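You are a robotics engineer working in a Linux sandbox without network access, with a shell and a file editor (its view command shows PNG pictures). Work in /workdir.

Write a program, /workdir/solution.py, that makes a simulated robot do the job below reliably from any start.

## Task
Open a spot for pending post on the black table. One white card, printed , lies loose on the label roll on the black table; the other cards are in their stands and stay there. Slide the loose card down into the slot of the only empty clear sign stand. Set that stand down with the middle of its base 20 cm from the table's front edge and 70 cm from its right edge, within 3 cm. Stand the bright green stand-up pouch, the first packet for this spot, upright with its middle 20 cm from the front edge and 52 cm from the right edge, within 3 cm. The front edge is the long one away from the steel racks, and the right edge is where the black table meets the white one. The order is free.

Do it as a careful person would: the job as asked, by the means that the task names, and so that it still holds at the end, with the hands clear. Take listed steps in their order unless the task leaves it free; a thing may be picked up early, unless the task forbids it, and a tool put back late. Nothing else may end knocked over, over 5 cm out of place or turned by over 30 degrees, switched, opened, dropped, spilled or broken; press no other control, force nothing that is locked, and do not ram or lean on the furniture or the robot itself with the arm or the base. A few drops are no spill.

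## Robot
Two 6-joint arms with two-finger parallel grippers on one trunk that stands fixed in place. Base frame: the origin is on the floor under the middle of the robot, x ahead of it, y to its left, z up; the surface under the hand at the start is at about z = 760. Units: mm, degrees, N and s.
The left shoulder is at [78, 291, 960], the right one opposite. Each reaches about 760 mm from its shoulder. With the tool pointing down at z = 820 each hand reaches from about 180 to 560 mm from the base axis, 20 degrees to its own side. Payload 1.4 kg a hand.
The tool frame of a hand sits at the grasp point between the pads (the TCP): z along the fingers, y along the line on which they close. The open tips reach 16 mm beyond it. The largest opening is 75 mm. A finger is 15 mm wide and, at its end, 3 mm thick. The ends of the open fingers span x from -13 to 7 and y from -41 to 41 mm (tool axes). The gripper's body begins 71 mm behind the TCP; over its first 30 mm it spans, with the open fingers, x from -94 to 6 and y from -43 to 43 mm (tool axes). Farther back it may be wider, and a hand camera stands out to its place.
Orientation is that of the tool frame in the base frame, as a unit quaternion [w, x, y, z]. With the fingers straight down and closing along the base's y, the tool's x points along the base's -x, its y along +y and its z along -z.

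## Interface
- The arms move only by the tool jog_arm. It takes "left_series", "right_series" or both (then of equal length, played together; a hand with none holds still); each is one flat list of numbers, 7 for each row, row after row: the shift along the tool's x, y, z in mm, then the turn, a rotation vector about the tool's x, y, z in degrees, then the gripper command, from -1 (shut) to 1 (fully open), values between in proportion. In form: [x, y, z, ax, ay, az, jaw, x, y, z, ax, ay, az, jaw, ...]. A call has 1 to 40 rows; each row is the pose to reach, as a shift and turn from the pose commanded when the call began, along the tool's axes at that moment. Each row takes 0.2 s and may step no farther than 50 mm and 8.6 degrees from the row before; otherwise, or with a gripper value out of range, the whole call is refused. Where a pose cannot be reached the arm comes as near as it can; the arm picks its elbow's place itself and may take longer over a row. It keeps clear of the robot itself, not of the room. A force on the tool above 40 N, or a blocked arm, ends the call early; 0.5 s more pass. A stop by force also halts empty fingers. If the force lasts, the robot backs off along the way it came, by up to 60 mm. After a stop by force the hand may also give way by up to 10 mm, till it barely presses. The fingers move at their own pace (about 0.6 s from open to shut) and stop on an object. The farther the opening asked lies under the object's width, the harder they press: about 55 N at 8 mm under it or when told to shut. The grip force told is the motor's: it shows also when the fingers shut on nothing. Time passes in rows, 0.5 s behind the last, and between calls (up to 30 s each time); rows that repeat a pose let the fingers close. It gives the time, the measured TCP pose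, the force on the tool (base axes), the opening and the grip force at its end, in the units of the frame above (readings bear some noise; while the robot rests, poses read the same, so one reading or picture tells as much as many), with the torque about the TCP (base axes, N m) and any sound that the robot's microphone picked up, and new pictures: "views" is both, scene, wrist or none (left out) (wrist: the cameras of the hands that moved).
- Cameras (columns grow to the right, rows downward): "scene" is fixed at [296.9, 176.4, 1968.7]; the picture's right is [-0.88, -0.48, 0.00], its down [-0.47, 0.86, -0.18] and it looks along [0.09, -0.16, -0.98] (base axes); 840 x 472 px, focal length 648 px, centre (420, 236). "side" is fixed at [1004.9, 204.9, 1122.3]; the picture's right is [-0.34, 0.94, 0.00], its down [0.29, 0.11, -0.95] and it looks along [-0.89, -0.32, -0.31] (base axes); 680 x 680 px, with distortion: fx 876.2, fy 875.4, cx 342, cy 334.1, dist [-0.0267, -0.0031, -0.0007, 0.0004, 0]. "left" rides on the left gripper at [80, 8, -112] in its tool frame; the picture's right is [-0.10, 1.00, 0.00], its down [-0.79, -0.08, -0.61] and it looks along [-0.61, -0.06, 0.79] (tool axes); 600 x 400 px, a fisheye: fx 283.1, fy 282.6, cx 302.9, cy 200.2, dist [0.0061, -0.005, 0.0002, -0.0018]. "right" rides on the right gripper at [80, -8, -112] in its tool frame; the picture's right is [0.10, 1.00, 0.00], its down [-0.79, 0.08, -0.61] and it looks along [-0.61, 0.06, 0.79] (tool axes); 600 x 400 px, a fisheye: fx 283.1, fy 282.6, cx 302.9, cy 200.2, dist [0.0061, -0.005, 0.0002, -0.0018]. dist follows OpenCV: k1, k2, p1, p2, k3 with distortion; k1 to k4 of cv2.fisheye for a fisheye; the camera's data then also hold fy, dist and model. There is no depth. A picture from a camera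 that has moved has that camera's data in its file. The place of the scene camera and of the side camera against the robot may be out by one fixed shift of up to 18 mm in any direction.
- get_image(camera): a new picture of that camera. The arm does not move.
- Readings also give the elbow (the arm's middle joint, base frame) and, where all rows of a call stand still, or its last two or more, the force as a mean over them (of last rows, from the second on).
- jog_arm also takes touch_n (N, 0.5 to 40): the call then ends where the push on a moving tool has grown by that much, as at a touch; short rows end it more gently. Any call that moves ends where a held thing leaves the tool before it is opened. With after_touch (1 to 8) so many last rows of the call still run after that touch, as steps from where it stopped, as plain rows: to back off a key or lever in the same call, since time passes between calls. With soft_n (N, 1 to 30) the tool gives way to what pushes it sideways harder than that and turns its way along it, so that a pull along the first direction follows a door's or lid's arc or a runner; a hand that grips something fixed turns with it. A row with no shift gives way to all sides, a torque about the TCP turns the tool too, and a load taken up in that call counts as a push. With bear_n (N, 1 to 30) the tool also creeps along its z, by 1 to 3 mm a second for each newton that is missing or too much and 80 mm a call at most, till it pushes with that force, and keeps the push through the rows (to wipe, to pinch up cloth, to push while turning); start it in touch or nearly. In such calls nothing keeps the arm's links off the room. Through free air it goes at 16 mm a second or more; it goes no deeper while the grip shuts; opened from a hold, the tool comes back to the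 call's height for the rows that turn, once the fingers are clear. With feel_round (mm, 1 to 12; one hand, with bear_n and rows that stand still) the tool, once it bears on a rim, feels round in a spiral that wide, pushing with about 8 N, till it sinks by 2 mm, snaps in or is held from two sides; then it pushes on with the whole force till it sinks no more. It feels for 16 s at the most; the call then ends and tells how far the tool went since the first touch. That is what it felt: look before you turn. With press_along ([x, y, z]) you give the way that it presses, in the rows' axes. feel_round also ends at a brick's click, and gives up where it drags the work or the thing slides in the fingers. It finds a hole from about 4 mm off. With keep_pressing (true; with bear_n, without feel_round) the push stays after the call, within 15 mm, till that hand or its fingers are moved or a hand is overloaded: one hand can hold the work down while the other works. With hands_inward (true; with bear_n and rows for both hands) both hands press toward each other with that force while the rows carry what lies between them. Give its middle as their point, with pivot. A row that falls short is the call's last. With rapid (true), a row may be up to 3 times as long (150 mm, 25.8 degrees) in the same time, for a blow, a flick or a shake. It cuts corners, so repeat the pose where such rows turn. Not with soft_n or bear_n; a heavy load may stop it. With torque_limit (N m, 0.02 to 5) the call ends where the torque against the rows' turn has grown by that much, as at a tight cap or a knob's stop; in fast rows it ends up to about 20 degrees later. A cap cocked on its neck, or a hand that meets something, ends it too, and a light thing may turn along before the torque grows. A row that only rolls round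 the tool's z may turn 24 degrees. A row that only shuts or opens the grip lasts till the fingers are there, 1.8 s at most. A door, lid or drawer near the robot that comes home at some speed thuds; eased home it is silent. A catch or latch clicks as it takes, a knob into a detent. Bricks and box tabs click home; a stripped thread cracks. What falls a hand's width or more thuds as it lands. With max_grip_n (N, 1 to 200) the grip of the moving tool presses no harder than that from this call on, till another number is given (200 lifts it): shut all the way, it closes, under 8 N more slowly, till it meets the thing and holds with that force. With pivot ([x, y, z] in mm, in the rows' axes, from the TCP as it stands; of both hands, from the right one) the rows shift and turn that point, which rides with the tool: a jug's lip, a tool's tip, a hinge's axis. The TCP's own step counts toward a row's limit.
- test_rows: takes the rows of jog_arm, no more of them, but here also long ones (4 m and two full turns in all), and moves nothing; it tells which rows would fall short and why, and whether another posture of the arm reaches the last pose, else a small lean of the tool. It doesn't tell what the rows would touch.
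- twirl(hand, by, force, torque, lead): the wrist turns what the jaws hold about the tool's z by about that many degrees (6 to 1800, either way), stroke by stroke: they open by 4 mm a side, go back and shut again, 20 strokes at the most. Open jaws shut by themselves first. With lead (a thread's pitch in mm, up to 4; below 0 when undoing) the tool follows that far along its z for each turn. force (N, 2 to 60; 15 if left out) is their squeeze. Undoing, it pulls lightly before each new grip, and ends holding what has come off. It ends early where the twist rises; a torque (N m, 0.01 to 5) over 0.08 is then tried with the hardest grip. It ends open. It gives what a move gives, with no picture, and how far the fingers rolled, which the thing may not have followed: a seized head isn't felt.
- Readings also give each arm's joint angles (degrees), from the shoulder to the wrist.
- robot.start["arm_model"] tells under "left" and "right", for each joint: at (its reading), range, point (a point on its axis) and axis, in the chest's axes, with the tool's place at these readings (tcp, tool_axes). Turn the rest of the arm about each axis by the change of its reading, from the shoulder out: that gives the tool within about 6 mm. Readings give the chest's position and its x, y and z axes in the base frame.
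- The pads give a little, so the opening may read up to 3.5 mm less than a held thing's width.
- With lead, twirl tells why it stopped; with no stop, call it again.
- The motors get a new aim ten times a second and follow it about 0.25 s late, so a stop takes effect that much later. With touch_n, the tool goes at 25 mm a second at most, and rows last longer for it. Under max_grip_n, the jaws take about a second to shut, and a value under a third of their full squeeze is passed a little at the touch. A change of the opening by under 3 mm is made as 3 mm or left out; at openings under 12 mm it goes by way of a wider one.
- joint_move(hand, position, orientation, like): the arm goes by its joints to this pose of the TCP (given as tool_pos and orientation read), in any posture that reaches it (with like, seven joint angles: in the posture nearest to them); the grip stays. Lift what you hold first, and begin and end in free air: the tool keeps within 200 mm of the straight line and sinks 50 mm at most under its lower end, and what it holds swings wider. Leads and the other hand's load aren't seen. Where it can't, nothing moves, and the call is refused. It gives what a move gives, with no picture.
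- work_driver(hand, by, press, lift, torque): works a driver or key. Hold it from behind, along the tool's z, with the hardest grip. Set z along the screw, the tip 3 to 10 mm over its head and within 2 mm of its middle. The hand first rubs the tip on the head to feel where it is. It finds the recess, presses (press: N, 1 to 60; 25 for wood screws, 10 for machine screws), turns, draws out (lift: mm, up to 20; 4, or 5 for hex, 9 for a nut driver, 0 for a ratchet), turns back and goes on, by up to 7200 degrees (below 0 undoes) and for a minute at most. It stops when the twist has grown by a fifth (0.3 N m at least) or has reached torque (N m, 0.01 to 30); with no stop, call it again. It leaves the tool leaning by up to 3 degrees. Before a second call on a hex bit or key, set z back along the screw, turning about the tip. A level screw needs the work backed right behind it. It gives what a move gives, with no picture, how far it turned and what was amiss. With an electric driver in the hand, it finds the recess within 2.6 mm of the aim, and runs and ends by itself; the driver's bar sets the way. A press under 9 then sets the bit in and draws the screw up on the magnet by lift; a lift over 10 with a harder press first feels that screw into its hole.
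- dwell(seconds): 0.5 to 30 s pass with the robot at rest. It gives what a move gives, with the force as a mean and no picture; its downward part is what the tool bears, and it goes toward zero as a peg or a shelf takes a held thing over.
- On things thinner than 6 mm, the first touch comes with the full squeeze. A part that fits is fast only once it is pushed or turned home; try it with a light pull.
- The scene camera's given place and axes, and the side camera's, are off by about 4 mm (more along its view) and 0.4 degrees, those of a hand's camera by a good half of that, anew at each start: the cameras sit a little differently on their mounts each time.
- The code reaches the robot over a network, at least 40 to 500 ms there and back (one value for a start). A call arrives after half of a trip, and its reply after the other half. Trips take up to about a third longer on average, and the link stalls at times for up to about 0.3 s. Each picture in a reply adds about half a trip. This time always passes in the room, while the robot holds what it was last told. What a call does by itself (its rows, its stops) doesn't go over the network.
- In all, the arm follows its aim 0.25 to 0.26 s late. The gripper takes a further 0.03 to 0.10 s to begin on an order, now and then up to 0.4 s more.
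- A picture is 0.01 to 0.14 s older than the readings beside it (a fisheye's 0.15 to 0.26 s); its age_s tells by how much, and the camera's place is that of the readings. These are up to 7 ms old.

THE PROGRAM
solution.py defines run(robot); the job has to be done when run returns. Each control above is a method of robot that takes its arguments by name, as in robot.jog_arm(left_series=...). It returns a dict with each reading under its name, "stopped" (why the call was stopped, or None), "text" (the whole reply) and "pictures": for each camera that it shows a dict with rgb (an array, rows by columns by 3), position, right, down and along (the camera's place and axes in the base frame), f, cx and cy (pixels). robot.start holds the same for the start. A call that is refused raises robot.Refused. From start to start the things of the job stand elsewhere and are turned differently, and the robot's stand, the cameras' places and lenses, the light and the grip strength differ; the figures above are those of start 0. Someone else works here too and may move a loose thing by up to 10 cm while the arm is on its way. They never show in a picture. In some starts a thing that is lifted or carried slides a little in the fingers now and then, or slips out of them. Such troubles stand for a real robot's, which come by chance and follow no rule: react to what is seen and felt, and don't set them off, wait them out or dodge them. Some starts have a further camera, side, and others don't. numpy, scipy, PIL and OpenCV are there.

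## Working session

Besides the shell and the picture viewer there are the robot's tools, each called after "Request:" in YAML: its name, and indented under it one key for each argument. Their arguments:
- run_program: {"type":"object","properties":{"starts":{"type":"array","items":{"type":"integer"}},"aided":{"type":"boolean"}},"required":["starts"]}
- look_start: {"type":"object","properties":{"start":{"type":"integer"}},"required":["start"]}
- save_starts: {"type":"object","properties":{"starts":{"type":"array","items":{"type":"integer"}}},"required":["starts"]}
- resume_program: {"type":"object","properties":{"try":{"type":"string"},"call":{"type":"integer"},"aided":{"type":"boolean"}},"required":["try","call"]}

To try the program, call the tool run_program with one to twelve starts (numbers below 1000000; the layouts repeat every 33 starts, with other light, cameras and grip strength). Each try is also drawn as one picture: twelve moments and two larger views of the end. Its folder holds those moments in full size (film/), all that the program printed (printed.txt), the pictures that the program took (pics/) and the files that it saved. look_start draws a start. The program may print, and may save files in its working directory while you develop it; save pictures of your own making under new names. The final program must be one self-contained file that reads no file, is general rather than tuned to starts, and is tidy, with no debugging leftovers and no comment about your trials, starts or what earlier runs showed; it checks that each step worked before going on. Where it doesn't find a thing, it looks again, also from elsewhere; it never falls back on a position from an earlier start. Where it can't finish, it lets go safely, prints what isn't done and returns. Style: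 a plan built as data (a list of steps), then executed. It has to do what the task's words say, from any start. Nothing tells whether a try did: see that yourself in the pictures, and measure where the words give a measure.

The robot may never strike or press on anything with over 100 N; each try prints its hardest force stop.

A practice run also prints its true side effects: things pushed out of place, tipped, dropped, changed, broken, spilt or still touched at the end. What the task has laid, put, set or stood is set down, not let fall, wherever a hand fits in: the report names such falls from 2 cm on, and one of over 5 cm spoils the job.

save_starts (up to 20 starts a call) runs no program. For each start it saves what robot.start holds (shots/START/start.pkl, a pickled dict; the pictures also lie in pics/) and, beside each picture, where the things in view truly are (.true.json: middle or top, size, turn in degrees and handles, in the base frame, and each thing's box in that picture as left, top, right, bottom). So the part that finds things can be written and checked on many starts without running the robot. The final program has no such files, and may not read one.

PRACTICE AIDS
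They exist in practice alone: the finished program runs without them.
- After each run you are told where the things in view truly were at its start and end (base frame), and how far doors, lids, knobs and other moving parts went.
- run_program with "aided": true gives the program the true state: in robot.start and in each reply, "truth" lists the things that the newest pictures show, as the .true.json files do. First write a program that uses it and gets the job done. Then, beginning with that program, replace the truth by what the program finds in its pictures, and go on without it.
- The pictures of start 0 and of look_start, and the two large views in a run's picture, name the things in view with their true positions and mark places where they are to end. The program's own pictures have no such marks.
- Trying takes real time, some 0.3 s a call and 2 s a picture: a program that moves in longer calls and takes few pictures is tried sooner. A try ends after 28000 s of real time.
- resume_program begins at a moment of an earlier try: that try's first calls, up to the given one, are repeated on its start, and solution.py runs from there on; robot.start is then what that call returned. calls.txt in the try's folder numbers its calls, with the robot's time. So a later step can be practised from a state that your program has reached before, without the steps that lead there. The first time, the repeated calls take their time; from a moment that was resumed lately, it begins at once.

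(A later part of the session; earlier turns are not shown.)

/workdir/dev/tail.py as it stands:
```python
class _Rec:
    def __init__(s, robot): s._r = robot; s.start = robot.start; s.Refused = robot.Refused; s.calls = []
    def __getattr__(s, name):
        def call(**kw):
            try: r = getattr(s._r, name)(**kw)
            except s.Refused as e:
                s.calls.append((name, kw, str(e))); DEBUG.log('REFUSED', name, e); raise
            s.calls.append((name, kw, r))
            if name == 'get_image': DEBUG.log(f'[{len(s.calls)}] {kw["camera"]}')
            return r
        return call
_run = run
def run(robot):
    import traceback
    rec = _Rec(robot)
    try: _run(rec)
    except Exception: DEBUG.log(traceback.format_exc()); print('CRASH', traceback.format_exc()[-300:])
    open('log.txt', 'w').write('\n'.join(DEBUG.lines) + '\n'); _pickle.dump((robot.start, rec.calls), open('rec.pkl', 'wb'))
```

```bash
cd /workdir; ls -la . dev runs; cat dev/build.sh; cat dev/p1_geo.py
```

```text
.:
total 92
drwxr-xr-x  8 agent agent  4096 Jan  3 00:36 .
drwxr-xr-x 22 root  root   4096 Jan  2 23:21 ..
drwxr-xr-x  2 agent agent  4096 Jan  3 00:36 __pycache__
drwxr-xr-x  2 agent agent  4096 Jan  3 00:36 dev
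drwxr-xr-x  2 agent agent  4096 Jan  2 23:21 pics
drwxr-xr-x  7 agent agent  4096 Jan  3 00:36 runs
drwxr-xr-x 42 agent agent  4096 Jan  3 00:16 shots
-rw-r--r--  1 agent agent 55627 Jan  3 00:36 solution.py
drwxr-xr-x  3 agent agent  4096 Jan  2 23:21 start0

dev:
total 160
drwxr-xr-x 2 agent agent  4096 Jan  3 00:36 .
drwxr-xr-x 8 agent agent  4096 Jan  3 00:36 ..
-rw-r--r-- 1 agent agent  4287 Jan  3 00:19 base.py
-rwxr-xr-x 1 agent agent   374 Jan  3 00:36 build.sh
-rw-r--r-- 1 agent agent  2515 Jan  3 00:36 debug.py
-rw-r--r-- 1 agent agent  1283 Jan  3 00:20 e1.py
-rw-r--r-- 1 agent agent  1950 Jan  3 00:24 e2.py
-rw-r--r-- 1 agent agent  1166 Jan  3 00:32 lib.py
-rw-r--r-- 1 agent agent  1919 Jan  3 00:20 mot0.py
-rw-r--r-- 1 agent agent  3494 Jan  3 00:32 p1_geo.py
-rw-r--r-- 1 agent agent 20044 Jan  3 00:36 p2_vis.py
-rw-r--r-- 1 agent agent  8323 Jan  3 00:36 p3_belief.py
-rw-r--r-- 1 agent agent  8644 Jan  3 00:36 p4_arm.py
-rw-r--r-- 1 agent agent 11783 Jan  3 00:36 p5_job.py
-rw-r--r-- 1 agent agent   787 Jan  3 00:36 pics.py
-rw-r--r-- 1 agent agent   798 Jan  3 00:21 show.py
-rw-r--r-- 1 agent agent  1120 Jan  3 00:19 t1.py
-rw-r--r-- 1 agent agent  1028 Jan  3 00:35 t10.py
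-rw-r--r-- 1 agent agent   965 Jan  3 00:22 t2.py
-rw-r--r-- 1 agent agent   745 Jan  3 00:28 t3.py
-rw-r--r-- 1 agent agent   438 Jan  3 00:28 t4.py
-rw-r--r-- 1 agent agent  1123 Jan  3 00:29 t5.py
-rw-r--r-- 1 agent agent  1309 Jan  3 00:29 t6.py
-rw-r--r-- 1 agent agent   790 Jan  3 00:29 t7.py
-rw-r--r-- 1 agent agent  2586 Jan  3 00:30 t8.py
-rw-r--r-- 1 agent agent   916 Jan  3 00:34 t9.py
-rw-r--r-- 1 agent agent   824 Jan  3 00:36 tail.py
-rw-r--r-- 1 agent agent  3402 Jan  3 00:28 vis0.py
-rw-r--r-- 1 agent agent   724 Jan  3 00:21 zoom.py

runs:
total 28
drwxr-xr-x 7 agent agent 4096 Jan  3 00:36 .
drwxr-xr-x 8 agent agent 4096 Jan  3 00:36 ..
drwxr-xr-x 4 agent agent 4096 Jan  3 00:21 003_start0
drwxr-xr-x 4 agent agent 4096 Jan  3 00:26 004_start0
drwxr-xr-x 4 agent agent 4096 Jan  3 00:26 004_start4
drwxr-xr-x 4 agent agent 4096 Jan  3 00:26 004_start7
drwxr-xr-x 4 agent agent 4096 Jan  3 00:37 005_start0
#!/bin/bash
cd /workdir/dev
if [ "$1" = final ]; then cat p1_geo.py p2_vis.py p3_belief.py p4_arm.py p5_job.py | grep -v '#D$' > ../solution.py
else cat p1_geo.py debug.py p2_vis.py p3_belief.py p4_arm.py p5_job.py tail.py > ../solution.py; [ "$1" = noside ] && sed -i 's/^SIDE_PICTURES = True/SIDE_PICTURES = False/' ../solution.py; fi
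python3 -m py_compile ../solution.py
"""Open a spot for pending post: place the sign stand and the pouch, and slide the card into the stand.

Lengths are in mm and angles in degrees; poses are 4 x 4 matrices. One Kalman filter holds the poses of
the things together with the errors of the arms and cameras, and is fed by fitting outlines to pictures.
"""
import itertools
from collections import namedtuple

import cv2
import numpy as np
from scipy.optimize import least_squares
from scipy.spatial.transform import Rotation


class Failed(Exception):
    """A step did not work out."""


# ---------------------------------------------------------------- geometry

def rot(vector):
    return cv2.Rodrigues(np.radians(np.asarray(vector, float)))[0]


def rotvec(matrix):
    return np.degrees(Rotation.from_matrix(matrix[:3, :3]).as_rotvec())


def pose(place=(0, 0, 0), axes=None):
    frame = np.eye(4)
    frame[:3, 3] = place
    if axes is not None:
        frame[:3, :3] = axes
    return frame


def twist(values):
    """The pose made of a shift (first three values) and a rotation vector (last three)."""
    return pose(values[:3], rot(values[3:]))


def turn(x=0, y=0, z=0):
    return pose(axes=rot([x, y, z]))


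def inv(frame):
    return pose(-frame[:3, :3].T @ frame[:3, 3], frame[:3, :3].T)


def between(start, end):
    """The twist that leads from one pose to another, in the axes of the first."""
    step = inv(start) @ end
    return np.r_[step[:3, 3], rotvec(step)]


def apply(frame, points):
    return np.asarray(points, float) @ frame[:3, :3].T + frame[:3, 3]


def norm(vectors):
    return np.linalg.norm(vectors, axis=-1)


def unit(vectors):
    vectors = np.asarray(vectors, float)
    return vectors / (norm(vectors)[..., None] + 1e-12)


def orthonormal(columns):
    return Rotation.from_matrix(np.column_stack(columns)).as_matrix()


def heading(frame):
    return float(np.degrees(np.arctan2(frame[1, 0], frame[0, 0])))


def tilt(frame):
    return float(np.degrees(np.arccos(np.clip(frame[2, 2], -1, 1))))


def corners(xs, ys, zs):
    return np.array(list(itertools.product(xs, ys, zs)), float)


def on_table(x, y, yaw, height=0.0):
    return pose([x, y, TABLE_Z + height], rot([0, 0, yaw]))


# ---------------------------------------------------------------- the job and the sizes of its things

TABLE_Z = 760.0
TABLE_GAP = 10.0
GOALS = {'stand': (200.0, 700.0), 'pouch': (200.0, 520.0)}  # from the front and the right edge
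REACH = 720.0

# Card: origin in its middle, x from its top edge to its bottom edge, z out of the printed face.
CARD_HEIGHT, CARD_WIDTH, CARD_THICKNESS = 68.0, 90.0, 1.0
ROLL_RADIUS, ROLL_HEIGHT = 36.0, 67.0

# Pouch: origin in the middle of its foot, x along its seam.
POUCH_LENGTH, POUCH_WIDTH, POUCH_HEIGHT = 100.0, 53.0, 140.0

# Stand: origin under the middle of its base, x toward the foot of the leaning panel.
# MOUTH lies on the panel's face at its top edge, x down the slot, z out of the face.
STAND_LENGTH, STAND_WIDTH, STAND_HEIGHT = 176.0, 104.0, 52.0
MOUTH = pose([44.3, 0, 50.9]) @ turn(y=52) @ pose([0, 0, 1.5])
SLOT_DEPTH, SLOT_HALF_WIDTH, SLOT_GAP, LIP_HALF_SPAN = 57.8, 46.5, 2.4, 41.7

# The hand cameras in the tool frame: place, then the picture's right, down and view direction.
MOUNTS = {
    hand: pose([80, 8 * side, -112], orthonormal([[-0.099 * side, 0.995, 0], [-0.790, -0.079 * side, -0.608],
                                                  [-0.605, -0.060 * side, 0.794]]))
    for hand, side in (('left', 1), ('right', -1))}
```

```bash
cd /workdir; cat dev/p2_vis.py
```

```text
# ---------------------------------------------------------------- pictures

def sample(image, pixels):
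    """Bilinear values of an image at any array of pixels; zero outside."""
    flat = pixels.reshape(-1, 2).astype(np.float32)
    grid = np.pad(flat, ((0, -len(flat) % 1000), (0, 0))).reshape(-1, 1000, 2)
    values = cv2.remap(image, grid, None, cv2.INTER_LINEAR)
    return values.reshape(-1)[:len(flat)].reshape(pixels.shape[:-1])


def blur(image, sigma):
    return cv2.GaussianBlur(image, (0, 0), sigma)


def morph(image, operation, size):
    return cv2.morphologyEx(image, operation, cv2.getStructuringElement(cv2.MORPH_ELLIPSE, (size, size)))


def ramp(values, low, high):
    return np.clip((values - low) / (high - low), 0, 1)


class View:
    """One picture with its lens and the channels in which the things stand out."""

    def __init__(self, camera, data, gap=None):
        self.camera = camera
        self.focal = np.array([data['f'], data.get('fy', data['f'])])
        self.centre = np.array([data['cx'], data['cy']])
        self.model, self.dist = data.get('model'), data.get('dist')
        self.rgb = data['rgb']  #D
        red, green, blue = np.asarray(data['rgb'], np.float32).transpose(2, 0, 1)
        self.grey = (red + green + blue) / 3 + 20
        self.light = np.log(self.grey)
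        self.white = np.minimum(np.minimum(red, green), blue) + 20
        self.blue = blur((blue - red) / self.grey, 0.8)
        self.green = blur((green - np.maximum(red, blue)) / (green + 20), 0.7) * ramp(green, 25, 45)
        self.lines = ramp(morph(blur(self.light, 0.9), cv2.MORPH_TOPHAT, 5 if gap is None else 11), 0.03, 0.12)
        self.clear = self._clear_of_gripper(gap)

    def project(self, points):
        """Pixels of points given in the camera's frame."""
        if self.model == 'fisheye':
            radius = np.hypot(points[..., 0], points[..., 1]) + 1e-9
            angle = np.arctan2(radius, points[..., 2])
            flat = points[..., :2] * (angle * self._stretch(np.minimum(angle, 1.5)) / radius)[..., None]
        else:
            flat = points[..., :2] / np.maximum(points[..., 2:], 1)
            flat = flat * self._stretch(np.minimum(norm(flat), 1.2))[..., None]
        return flat * self.focal + self.centre

    def rays(self, pixels):
        """Directions of pixels in the camera's frame."""
        flat = (np.asarray(pixels, float) - self.centre) / self.focal
        seen = radius = norm(flat)
        for _ in range(5):
            radius = seen / self._stretch(radius)
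        angle = radius if self.model == 'fisheye' else np.arctan(radius)
        return np.concatenate([unit(flat) * np.sin(angle)[..., None], np.cos(angle)[..., None]], -1)

    def _stretch(self, radius):
        if self.dist is None:
            return np.ones_like(radius)
        terms = self.dist if self.model == 'fisheye' else [self.dist[i] for i in (0, 1, 4)]
        return np.polyval([*terms[::-1], 1], radius * radius)

    def _clear_of_gripper(self, gap):
        """A mask of the pixels that show the room, not the camera's own hand or the picture's rim."""
        mask = np.zeros(self.grey.shape, np.uint8)
        mask[1:-1, 1:-1] = 1
        if gap is not None:
            rows, columns = np.indices(mask.shape)
            mask[norm((np.dstack([columns, rows]) - self.centre) / self.focal) > 1.06] = 0
            finger = np.array([[3, 0, 16], [3, 3, 16], [-8, 0, 16], [6, 0, -68], [6, 22, -68], [6, 22, -40],
                               [-94, 0, -62], [-94, 22, -68]]) + [0, gap / 2, 0]
            for solid in (finger, finger * [1, -1, 1], corners((-94, 6), (-48, 48), (-105, -68))):
                solid = apply(inv(MOUNTS[self.camera]), solid)
                chords = np.vstack([np.linspace(a, b, 8) for a, b in itertools.combinations(solid, 2)])
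                cv2.fillConvexPoly(mask, cv2.convexHull(self.project(chords).astype(np.int32)), 0)
        return morph(mask, cv2.MORPH_ERODE, 11).astype(np.float32)


def at_height(view, camera, pixels, height):
    """The points at a height over the table that the given pixels show."""
    rays = view.rays(pixels) @ camera[:3, :3].T
    return camera[:3, 3] + rays * ((TABLE_Z + height - camera[2, 3]) / np.minimum(rays[..., 2:], -1e-3))


def from_above(view, camera, channel, xs, ys):
    """A channel redrawn as a map of the table's plane; rows follow xs and columns ys."""
    grid = corners(xs, ys, [TABLE_Z]).reshape(len(xs), len(ys), 3)
    return sample(channel, view.project(apply(inv(camera), grid)))


def blobs(view, camera, mask, height, least, most):
    """Middles of the patches in a mask that are within reach and whose area in mm2 lies in a range."""
    _, _, stats, middles = cv2.connectedComponentsWithStats(morph(mask.astype(np.uint8), cv2.MORPH_OPEN, 3))
    places = at_height(view, camera, middles[1:], height)
    areas = stats[1:, cv2.CC_STAT_AREA] * (norm(places - camera[:3, 3]) / view.focal[0]) ** 2
    return places[(areas > least) & (areas < most) & (norm(places[:, :2]) < REACH)]


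# ---------------------------------------------------------------- what the things look like

class Shape:
    """The outline of a thing. Its edges run so that the thing lies on the side their normals point to."""
    spacing = 5.0   # mm between samples of an edge
    noise = 0.8     # px of error in one sample
    rough = 0.0     # mm by which the real edge may stray from the model
    swell = 0.4     # px by which blur may move all edges outward
    enough = 0.55   # share of the outline that has to be found

    def edges(self, eye):
        """Pairs of end points, as seen from a point in the thing's frame: the hull of a convex solid."""
        ahead = unit(self.solid.mean(0) - eye)
        across = unit(np.cross(ahead, [0.21, 0.37, 0.9]))
        rays = self.solid - eye
        flat = np.column_stack([rays @ across, rays @ np.cross(ahead, across)]) / np.maximum(rays @ ahead, 1)[:, None]
        ring = self.solid[cv2.convexHull((1000 * flat).astype(np.float32), returnPoints=False)[:, 0]]
        return list(zip(ring, np.roll(ring, -1, 0)))

    def outline(self, relative):
        """Sample points of the outline and their directions."""
        points, directions = [], []
        for start, end in np.array(self.edges(inv(relative)[:3, 3]), float):
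            count = int(norm(end - start) / self.spacing)
            points.append(np.linspace(start, end, count + 2)[1:-1])
            directions.append(np.tile(unit(end - start), (count, 1)))
        return np.vstack(points), np.vstack(directions)

    def channels(self, view, points):
        """(picture that is higher inside the thing, least step across the edge, samples it serves)."""
        raise NotImplementedError

    def evidence(self, view, points, pixels, normals, scale):
        """How much each pixel looks like lying within some pixels of the outline, from 0 to 1."""
        votes = np.zeros(pixels.shape[:-1])
        for image, least, which in self.channels(view, points):
            image, spot, step = blur(image, 0.5 * scale), pixels[..., which, :], 1.5 * scale * normals[which]
            seen = sample(view.clear, spot + step) * sample(view.clear, spot - step)
            votes[..., which] = seen * ramp(sample(image, spot + step) - sample(image, spot - step), 0, 3 * least)
        return votes

    def measure(self, view, points, pixels, normals, reach, px_per_mm):
        """For each sample, how far along its normal the edge lies; NaN where there is none."""
        shifts = np.full(len(points), np.nan)
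        for image, least, which in self.channels(view, points):
            if not which.any():
                continue
            offsets, values = profiles(image, pixels[which], normals[which], reach + 2)
            rise = values[:, 16:] - values[:, :-16]
            steep = (values[:, 11:-5] - values[:, 5:-11]) * (1 - 0.4 * (offsets[8:-8] / reach) ** 2)
            shifts[which] = [
                offsets[at] + crossing(self.linear(row[at:at + 17])) if gain[at] > least else np.nan
                for row, gain, at in zip(values, rise, steep.argmax(1))]
        return shifts

    @staticmethod
    def linear(values):
        """Undoes the channel's scale, so that an edge lies half way up its step."""
        return values

    def plausible(self, view, relative):
        return True


def profiles(image, pixels, normals, reach):
    """Values across edges in quarter pixels, averaged a little along them."""
    offsets = np.arange(-4 * reach, 4 * reach + 1) / 4
    across = pixels[:, None] + offsets[:, None] * normals[:, None]
    along = normals[:, None, ::-1] * [1, -1]
    return offsets, np.mean([sample(image, across + step * along) for step in (-1.5, -0.5, 0.5, 1.5)], 0)


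def crossing(values):
    """Where a profile passes half way from its first value to its last, in pixels."""
    share = (values - values[0]) / (values[-1] - values[0])
    after = int(np.argmax(share > 0.5))
    return (after - (share[after] - 0.5) / (share[after] - share[after - 1])) / 4


class Stand(Shape):
    """Clear acrylic shows only by its bright rims: three of the base and the top of the panel."""
    swell = 0.01

    def edges(self, eye):
        back, side = 1.2 - STAND_LENGTH / 2, STAND_WIDTH / 2 - 1.2
        return [((back, side, 1.5), (70, side, 1.5)), ((back, -side, 1.5), (70, -side, 1.5)),
                ((back, -side, 1.5), (back, side, 1.5)), apply(MOUTH, [(0, -46, -1.5), (0, 46, -1.5)])]

    def evidence(self, view, points, pixels, normals, scale):
        lines = view.lines * view.clear
        return sample(blur(morph(lines, cv2.MORPH_DILATE, 2 * int(scale / 1.5) + 1), 0.7 * scale), pixels)

    def measure(self, view, points, pixels, normals, reach, px_per_mm):
        offsets, values = profiles(view.grey, pixels, normals, reach + 8)
        middle = np.arange(32, len(offsets) - 32)
        shifts = np.full(len(points), np.nan)
        for index, (row, flank) in enumerate(zip(values, np.minimum(6 * px_per_mm + 6, 30).astype(int))):
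            ratio = row[middle] / np.maximum(np.maximum(row[middle - flank], row[middle + flank]), 1)
            peak = middle[ratio.argmax()]
            if ratio.max() > 1.07:
                steps = np.arange(flank + 1)
                shifts[index] = offsets[peak] + (crossing(row[peak + steps]) - crossing(row[peak - steps])) / 2
        return shifts

    def plausible(self, view, relative):
        """Its base is bare, unlike a clear rack, and its panel is not much lighter than the table: it is empty."""
        base = apply(relative, corners([*range(-76, 0, 2), *range(105, 135, 2)], range(-40, 41, 2), [0]))
        if sample(view.lines, view.project(base)).mean() > 0.12:
            return False
        panel = apply(relative @ MOUTH, corners(range(5, 55, 7), range(-35, 36, 10), [0]))
        around = apply(relative, corners(range(-80, 100, 20), (-70, 70), [0]))
        return np.median(sample(view.white, view.project(panel))) < 1.5 * np.median(
            sample(view.white, view.project(around))) + 5

    def seeds(self, view, camera):
        """The best matches of the base's three rims in a map of the table."""
        xs, ys = np.arange(60, 820, 2.0), np.arange(-600, 600, 2.0)
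        lines = blur(from_above(view, camera, view.lines * view.clear, xs, ys), 1.0)
        matches = []
        for yaw in range(-90, 91, 4):
            stencil = np.zeros((121, 121), np.float32)
            for edge in self.edges(None)[:3]:
                ends = (apply(turn(z=yaw), edge)[:, 1::-1] / 2 + 60).round().astype(int)
                cv2.line(stencil, tuple(map(int, ends[0])), tuple(map(int, ends[1])), 1.0)
            match = cv2.filter2D(lines, -1, blur(stencil, 1.2) - blur(stencil, 5))
            for _ in range(3):
                _, score, _, (column, row) = cv2.minMaxLoc(match)
                matches.append((score, xs[row], ys[column], yaw))
                cv2.circle(match, (column, row), 40, 0.0, -1)
        best = []
        for _, x, y, yaw in sorted(matches, reverse=True):
            if np.hypot(x, y) < REACH and all(np.hypot(x - other[0], y - other[1]) > 40 for other in best):
                best.append((x, y, yaw))
        return [(on_table(*match), (5, 5, 0, 0, 0, 3)) for match in best[:5]]


class Card(Shape):
    solid = corners(*[(-size / 2, size / 2) for size in (CARD_HEIGHT, CARD_WIDTH, CARD_THICKNESS)])
    spacing = 3.0
    linear = staticmethod(np.exp)

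    def channels(self, view, points):
        return [(np.log(view.white), 0.2, np.ones(len(points), bool))]

    def plausible(self, view, relative):
        """It lies over the dark table, not on a coloured parcel, and its margins are blank."""
        margins = view.project(apply(relative, corners((-28, -22, 22, 28), range(-42, 43, 6), [0])))
        around = view.project(apply(relative, 1.25 * self.outline(relative)[0]))
        paper = sample(view.white, margins)
        return (np.mean(paper > 0.8 * np.percentile(paper, 80)) > 0.75
                and np.mean(np.abs(sample(view.blue, around) - 0.1) < 0.35) > 0.7)

    def seeds(self, view, camera):
        white = morph(view.white, cv2.MORPH_CLOSE, 5)
        places = []
        for level in (0.85, 0.7, 0.55):
            for place in blobs(view, camera, white > level * np.percentile(white, 99.7), ROLL_HEIGHT, 3000, 11000):
                if all(norm(place - other) > 20 for other in places):
                    places.append(place)
        return [(on_table(x, y, yaw, ROLL_HEIGHT + CARD_THICKNESS / 2), (7, 7, 0, 0, 0, 12))
                for x, y, _ in places for yaw in range(-72, 73, 36)]


class Pouch(Shape):
    solid = np.vstack([corners((-49, 49), (-25, 25), [0]), corners((-49, 49), (-2, 2), [POUCH_HEIGHT])])
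    rough = 4.0

    def channels(self, view, points):
        return [(ramp(view.green, 0.08, 0.22), 0.3, np.ones(len(points), bool))]

    def seeds(self, view, camera):
        return [(on_table(x, y, yaw), (10, 10, 0, 0, 0, 10))
                for x, y, _ in blobs(view, camera, view.green > 0.18, POUCH_HEIGHT * 0.4, 2500, 22000)
                for yaw in range(-90, 90, 30)]


class Table(Shape):
    """The black table: origin at its front right corner, where the white table begins; y along the front."""
    spacing = 10.0
    rough = 3.0
    swell = 0.01
    enough = 0.35

    def edges(self, eye):
        return [((0, 0, 0), (0, 900, 0)), ((0, -TABLE_GAP, 0), (220, -TABLE_GAP, 0)),
                ((0, -260, 0), (0, -TABLE_GAP, 0))]

    def channels(self, view, points):
        black = points[:, 1] > 0
        return [(view.blue, 0.04, black), (np.log(view.white), 0.35, ~black)]

    def plausible(self, view, relative):
        """The corner itself is in view, with the white top on one side and the black one on the other."""
        tops = [corners(range(15, 110, 10), ys, [0]) for ys in (range(-200, -20, 15), [-20], [12])]
        *whites, black = (sample(view.white * view.clear, view.project(apply(relative, top))) for top in tops)
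        return np.median(black) > 0 and all(np.mean(white > 1.3 * np.median(black)) > 0.55 for white in whites)

    def seeds(self, view, camera):
        """Corners of white surfaces that open to the right and away from the robot."""
        xs, ys = np.arange(60, 620, 4.0), np.arange(-900, -100, 4.0)
        white, seen = (cv2.blur(from_above(view, camera, channel, xs, ys), (11, 11))
                       for channel in (np.log(view.white) * view.clear, view.clear))
        mean = np.where(seen > 0.7, white / np.maximum(seen, 0.7), np.nan)
        inside, left, front = (np.roll(mean, step, (0, 1)) for step in ((-6, 6), (-6, -6), (6, 6)))
        match = np.nan_to_num(np.minimum(inside - left, inside - front))
        found = []
        for _ in range(3):
            column, row = cv2.minMaxLoc(match)[3]
            cv2.circle(match, (column, row), 15, 0.0, -1)
            found.append((on_table(xs[row], ys[column] + TABLE_GAP, 0), (8, 8, 0, 0, 0, 6)))
        return found


SHAPES = {'table': Table(), 'stand': Stand(), 'card': Card(), 'pouch': Pouch()}

Fit = namedtuple('Fit', 'shift cov score count')


def trace(view, relative, points, directions):
    """Pixels of outline samples, their normals, and which of them are in clear view."""
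    inside = apply(relative, points)
    pixels = view.project(inside)
    along = unit(view.project(apply(relative, points + directions)) - pixels)
    return pixels, along[:, ::-1] * [-1, 1], (sample(view.clear, pixels) > 0.99) & (inside[:, 2] > 20)


def spread_in_pixels(view, relative, points, root):
    """How far outline samples move in the picture for each column of a covariance's root."""
    here = view.project(apply(relative, points))
    moved = [view.project(apply(relative @ twist(0.1 * column), points)) for column in root.T]
    return np.stack([10 * (there - here) for there in moved], -1)


def search_outline(view, shape, relative, root):
    """Coarse to fine random search for the outline; returns the best twist in units of the root."""
    points, directions = shape.outline(relative)
    stride = len(points) // 70 + 1
    points, directions = points[::stride], directions[::stride]
    _, normals, seen = trace(view, relative, points, directions)
    if seen.sum() < 5:
        return np.zeros(6)
    motion = spread_in_pixels(view, relative, points[seen], root).reshape(-1, 6)
    gains, modes = np.linalg.eigh(motion.T @ motion / seen.sum())
    gains = np.sqrt(np.maximum(gains, 1e-9))
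    random = np.random.default_rng(0)
    tries = np.vstack([np.zeros(6), 1.2 * random.normal(size=(int(np.clip(150 * gains.max(), 300, 3000)), 6))])
    for scale in [s for s in (6, 4, 2.5) if s < gains.max()] + [1.5, 1]:
        twists = tries @ root.T
        turned = Rotation.from_rotvec(twists[:, 3:], degrees=True).as_matrix()
        pixels = view.project(apply(relative, points @ turned.transpose(0, 2, 1) + twists[:, None, :3]))
        scores = shape.evidence(view, points, pixels, normals, scale).mean(1) - 0.003 * (tries ** 2).sum(1)
        best = tries[np.argsort(-scores)[:20]]
        steps = random.normal(size=(400, 6)) * np.minimum(0.7 * scale / gains, 0.5) @ modes.T
        tries = np.vstack([best, np.repeat(best, 20, 0) + steps])
    return best[0]


def fit_outline(view, shape, relative, cov):
    """Fits a shape to a picture, given its expected pose in the camera and the covariance of that pose."""
    root = np.linalg.cholesky(cov)
    state = np.r_[search_outline(view, shape, relative, root), 0]
    for reach in (5, 3, 2, 2):
        placed = relative @ twist(root @ state[:6])
        points, directions = shape.outline(placed)
        pixels, normals, seen = trace(view, placed, points, directions)
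        if seen.sum() < 8:
            return Fit(np.zeros(6), cov, 0.0, 0)
        points, pixels, normals = points[seen], pixels[seen], normals[seen]
        px_per_mm = view.focal[0] / norm(apply(placed, points))
        noise = np.hypot(shape.noise, shape.rough * px_per_mm)
        shifts = shape.measure(view, points, pixels, normals, reach + int(np.median(noise)), px_per_mm)
        found = np.isfinite(shifts)
        motion = np.einsum('ni,nik->nk', normals, spread_in_pixels(view, placed, points, root))
        slope = np.column_stack([motion, np.full(len(points), -shape.swell)])[found] / noise[found, None]
        target = shifts[found] / noise[found] + slope[:, :6] @ state[:6]
        for width in (reach / 2, 0.7, 0.7, 0.7):
            weights = 1 / (1 + ((target - slope @ state) / width) ** 2) ** 2
            information = np.eye(7) + slope.T @ (weights[:, None] * slope)
            state = np.linalg.solve(information, slope.T @ (weights * target))
    count = int((np.abs(target - slope @ state) < 0.9).sum())
    score = count / max(seen.sum(), 0.4 * len(seen)) if norm(state) < 5.5 else 0.0
    view.last = (pixels, normals, shifts, found, np.abs(target - slope @ state) < 0.9, state)  #D
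    return Fit(root @ state[:6], root @ np.linalg.inv(information)[:6, :6] @ root.T, score, count)
```

```bash
cd /workdir; cat dev/p3_belief.py
```

```text
# ---------------------------------------------------------------- the arms' kinematics

JOINTS = [0, 1, 3, 4, 5, 6]  # the readings that belong to real joints


class Chain:
    """Forward and inverse kinematics of one arm."""

    def __init__(self, start, hand):
        model = start['arm_model'][hand]
        self.at, self.points = np.array(model['at'])[JOINTS], np.array(model['point'])[JOINTS]
        self.axes = unit(np.array(model['axis'])[JOINTS])
        self.low, self.high = (np.array(model['range'], float)[JOINTS] + [2.5, -2.5]).T
        self.low[2] = 12.0  # short of a stretched elbow
        self.tool = pose(model['tcp'], orthonormal(model['tool_axes']))
        self.chest = pose(start['chest position'], orthonormal(start['chest axes']))

    def links(self, angles):
        """The tool's pose, and a point and the axis of each joint."""
        frame, points, axes = self.chest, [], []
        for point, axis, change in zip(self.points, self.axes, angles - self.at):
            points.append(apply(frame, point))
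            axes.append(frame[:3, :3] @ axis)
            turned = rot(axis * change)
            frame = frame @ pose(point - turned @ point, turned)
        return frame @ self.tool, np.array(points), np.array(axes)

    def forward(self, angles):
        return self.links(angles)[0]

    def inverse(self, goal, angles, offset=0.0):
        """Motor angles that reach a pose when the links stand off by an offset, or None."""
        for _ in range(50):
            tool, points, axes = self.links(angles + offset)
            error = np.r_[goal[:3, 3] - tool[:3, 3], 200 * np.radians(rotvec(goal @ inv(tool)))]
            if norm(error) < 0.03:
                return angles
            slope = np.vstack([np.cross(axes, tool[:3, 3] - points).T, 200 * axes.T])
            step = np.degrees(np.linalg.solve(slope.T @ slope + 25 * np.eye(6), slope.T @ error))
            before, angles = angles, np.clip(angles + step * min(1, 20 / np.abs(step).max()), self.low, self.high)
            if np.abs(angles - before).max() < 1e-4:
                break
        return None


# ---------------------------------------------------------------- what the robot believes

OFFSET_SIGMA = (0.9, 1.3, 0.9, 2.0, 1.6, 3.0)     # between the motors' readings and the links
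PLAY_SIGMA = (0.1, 0.15, 0.15, 0.25, 0.25, 0.25)  # the part of that which changes with each move


class Belief:
    """A Kalman filter over blocks of six values: poses of cameras and things, and errors of joints."""

    def __init__(self, start):
        self.chains = {hand: Chain(start, hand) for hand in MOUNTS}
        self.angles = {hand: np.array(start[hand + '_joint angles'])[JOINTS] for hand in MOUNTS}
        self.values, self.holder, self.cov = {}, {}, np.zeros((0, 0))
        scene = start['pictures']['scene']
        axes = orthonormal([scene['right'], scene['down'], scene['along']])
        self.reset('scene', pose(scene['position'], axes), (9, 9, 10, 0.4, 0.4, 0.4))
        for hand, mount in MOUNTS.items():
            self.reset(hand + ' mount', mount, (1.2, 1.2, 1.2, 0.25, 0.25, 0.25))
            self.reset(hand + ' offset', np.zeros(6), OFFSET_SIGMA)
            self.reset(hand + ' play', np.zeros(6), PLAY_SIGMA)

    def _block(self, name):
        first = 6 * list(self.values).index(name)
        return slice(first, first + 6)

    def reset(self, name, value, sigma, holder=None):
        """Starts a block anew. The pose of a thing with a holder is kept in that hand's tool frame."""
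        if name not in self.values:
            self.cov = np.pad(self.cov, (0, 6))
        self.values[name], self.holder[name] = value, holder
        block = self._block(name)
        self.cov[block, :] = self.cov[:, block] = 0
        self.loosen(name, sigma)

    def loosen(self, name, sigma):
        block = self._block(name)
        self.cov[block, block] += np.diag(np.square(sigma, dtype=float) + 1e-4)

    def snapshot(self):
        return dict(self.values), dict(self.holder), self.cov.copy()

    def restore(self, snapshot):
        self.values, self.holder, self.cov = dict(snapshot[0]), dict(snapshot[1]), snapshot[2].copy()

    def moved(self, hand, angles):
        """Takes in new motor angles; the farther a joint went, the less is left of its former play."""
        kept = np.exp(-np.abs(angles - self.angles[hand]) / 0.5)
        self.angles[hand] = angles
        block = self._block(hand + ' play')
        self.values[hand + ' play'] = self.values[hand + ' play'] * kept
        self.cov[block, :] *= kept[:, None]
        self.cov[:, block] *= kept
        self.loosen(hand + ' play', np.sqrt(1 - kept ** 2) * PLAY_SIGMA)

    def offset(self, hand):
        return self.values[hand + ' offset'] + self.values[hand + ' play']

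    def tool(self, hand):
        return self.chains[hand].forward(self.angles[hand] + self.offset(hand))

    def camera(self, name):
        return self.tool(name) @ self.values[name + ' mount'] if name in MOUNTS else self.values[name]

    def __getitem__(self, thing):
        holder = self.holder[thing]
        return self.tool(holder) @ self.values[thing] if holder else self.values[thing]

    def _nudged(self, name, step):
        value = self.values[name]
        return value @ twist(step) if value.ndim == 2 else value + step

    def _expect(self, camera, thing):
        """A thing's pose in a camera, and its slope against the whole state."""
        relative = inv(self.camera(camera)) @ self[thing]
        slope = np.zeros((6, len(self.cov)))
        for name, value in list(self.values.items()):
            if name.split()[0] in (camera, thing, self.holder[thing]):
                for index, step in enumerate(0.01 * np.eye(6)):
                    self.values[name] = self._nudged(name, step)
                    changed = between(relative, inv(self.camera(camera)) @ self[thing])
                    slope[:, self._block(name).start + index] = changed / 0.01
                    self.values[name] = value
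        return relative, slope

    def _shift(self, change):
        for name in self.values:
            self.values[name] = self._nudged(name, change[self._block(name)])

    def observe(self, view, thing, shape=None):
        """Looks for a thing where it is believed to be and learns from it. Returns the score, 0 if unseen."""
        shape = shape or SHAPES[thing]
        relative, slope = self._expect(view.camera, thing)
        prior = slope @ self.cov @ slope.T + 1e-4 * np.eye(6)
        fit = fit_outline(view, shape, relative, prior)
        DEBUG.fit(view, thing, fit)  #D
        if fit.score < shape.enough:
            return 0.0
        gain = self.cov @ slope.T @ np.linalg.inv(prior)
        seen = relative @ twist(fit.shift)
        for _ in range(3):
            self._shift(gain @ between(inv(self.camera(view.camera)) @ self[thing], seen))
        slope = self._expect(view.camera, thing)[1]
        prior = slope @ self.cov @ slope.T + 1e-4 * np.eye(6)
        gain = self.cov @ slope.T @ np.linalg.inv(prior)
        self.cov = self.cov - gain @ (prior - fit.cov) @ gain.T
        self.cov = (self.cov + self.cov.T) / 2
        return fit.score

    def discover(self, view, thing, shape=None):
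        """Looks for a thing all over a picture. Returns the score, 0 if unseen."""
        shape = shape or SHAPES[thing]
        before = self.snapshot()
        top, best = 0.0, None
        for place, sigma in shape.seeds(view, self.camera(view.camera)):
            self._suppose(view.camera, thing, place, sigma)
            score = self.observe(view, thing, shape)
            if score > top and shape.plausible(view, inv(self.camera(view.camera)) @ self[thing]):
                top, best = score, self.snapshot()
            self.restore(before)
        self.restore(best or before)
        return top

    def _suppose(self, camera, thing, place, sigma):
        """Starts a thing anew, its place and heading roughly known as that camera sees them."""
        self.reset(thing, place, (200, 200, 0, 0, 0, 45))
        free = np.flatnonzero(sigma)
        slope = self._expect(camera, thing)[1][free]
        spread = slope @ self.cov @ slope.T + np.diag(np.square(sigma)[free])
        self.cov = self.cov - self.cov @ slope.T @ np.linalg.solve(spread, slope @ self.cov)
```

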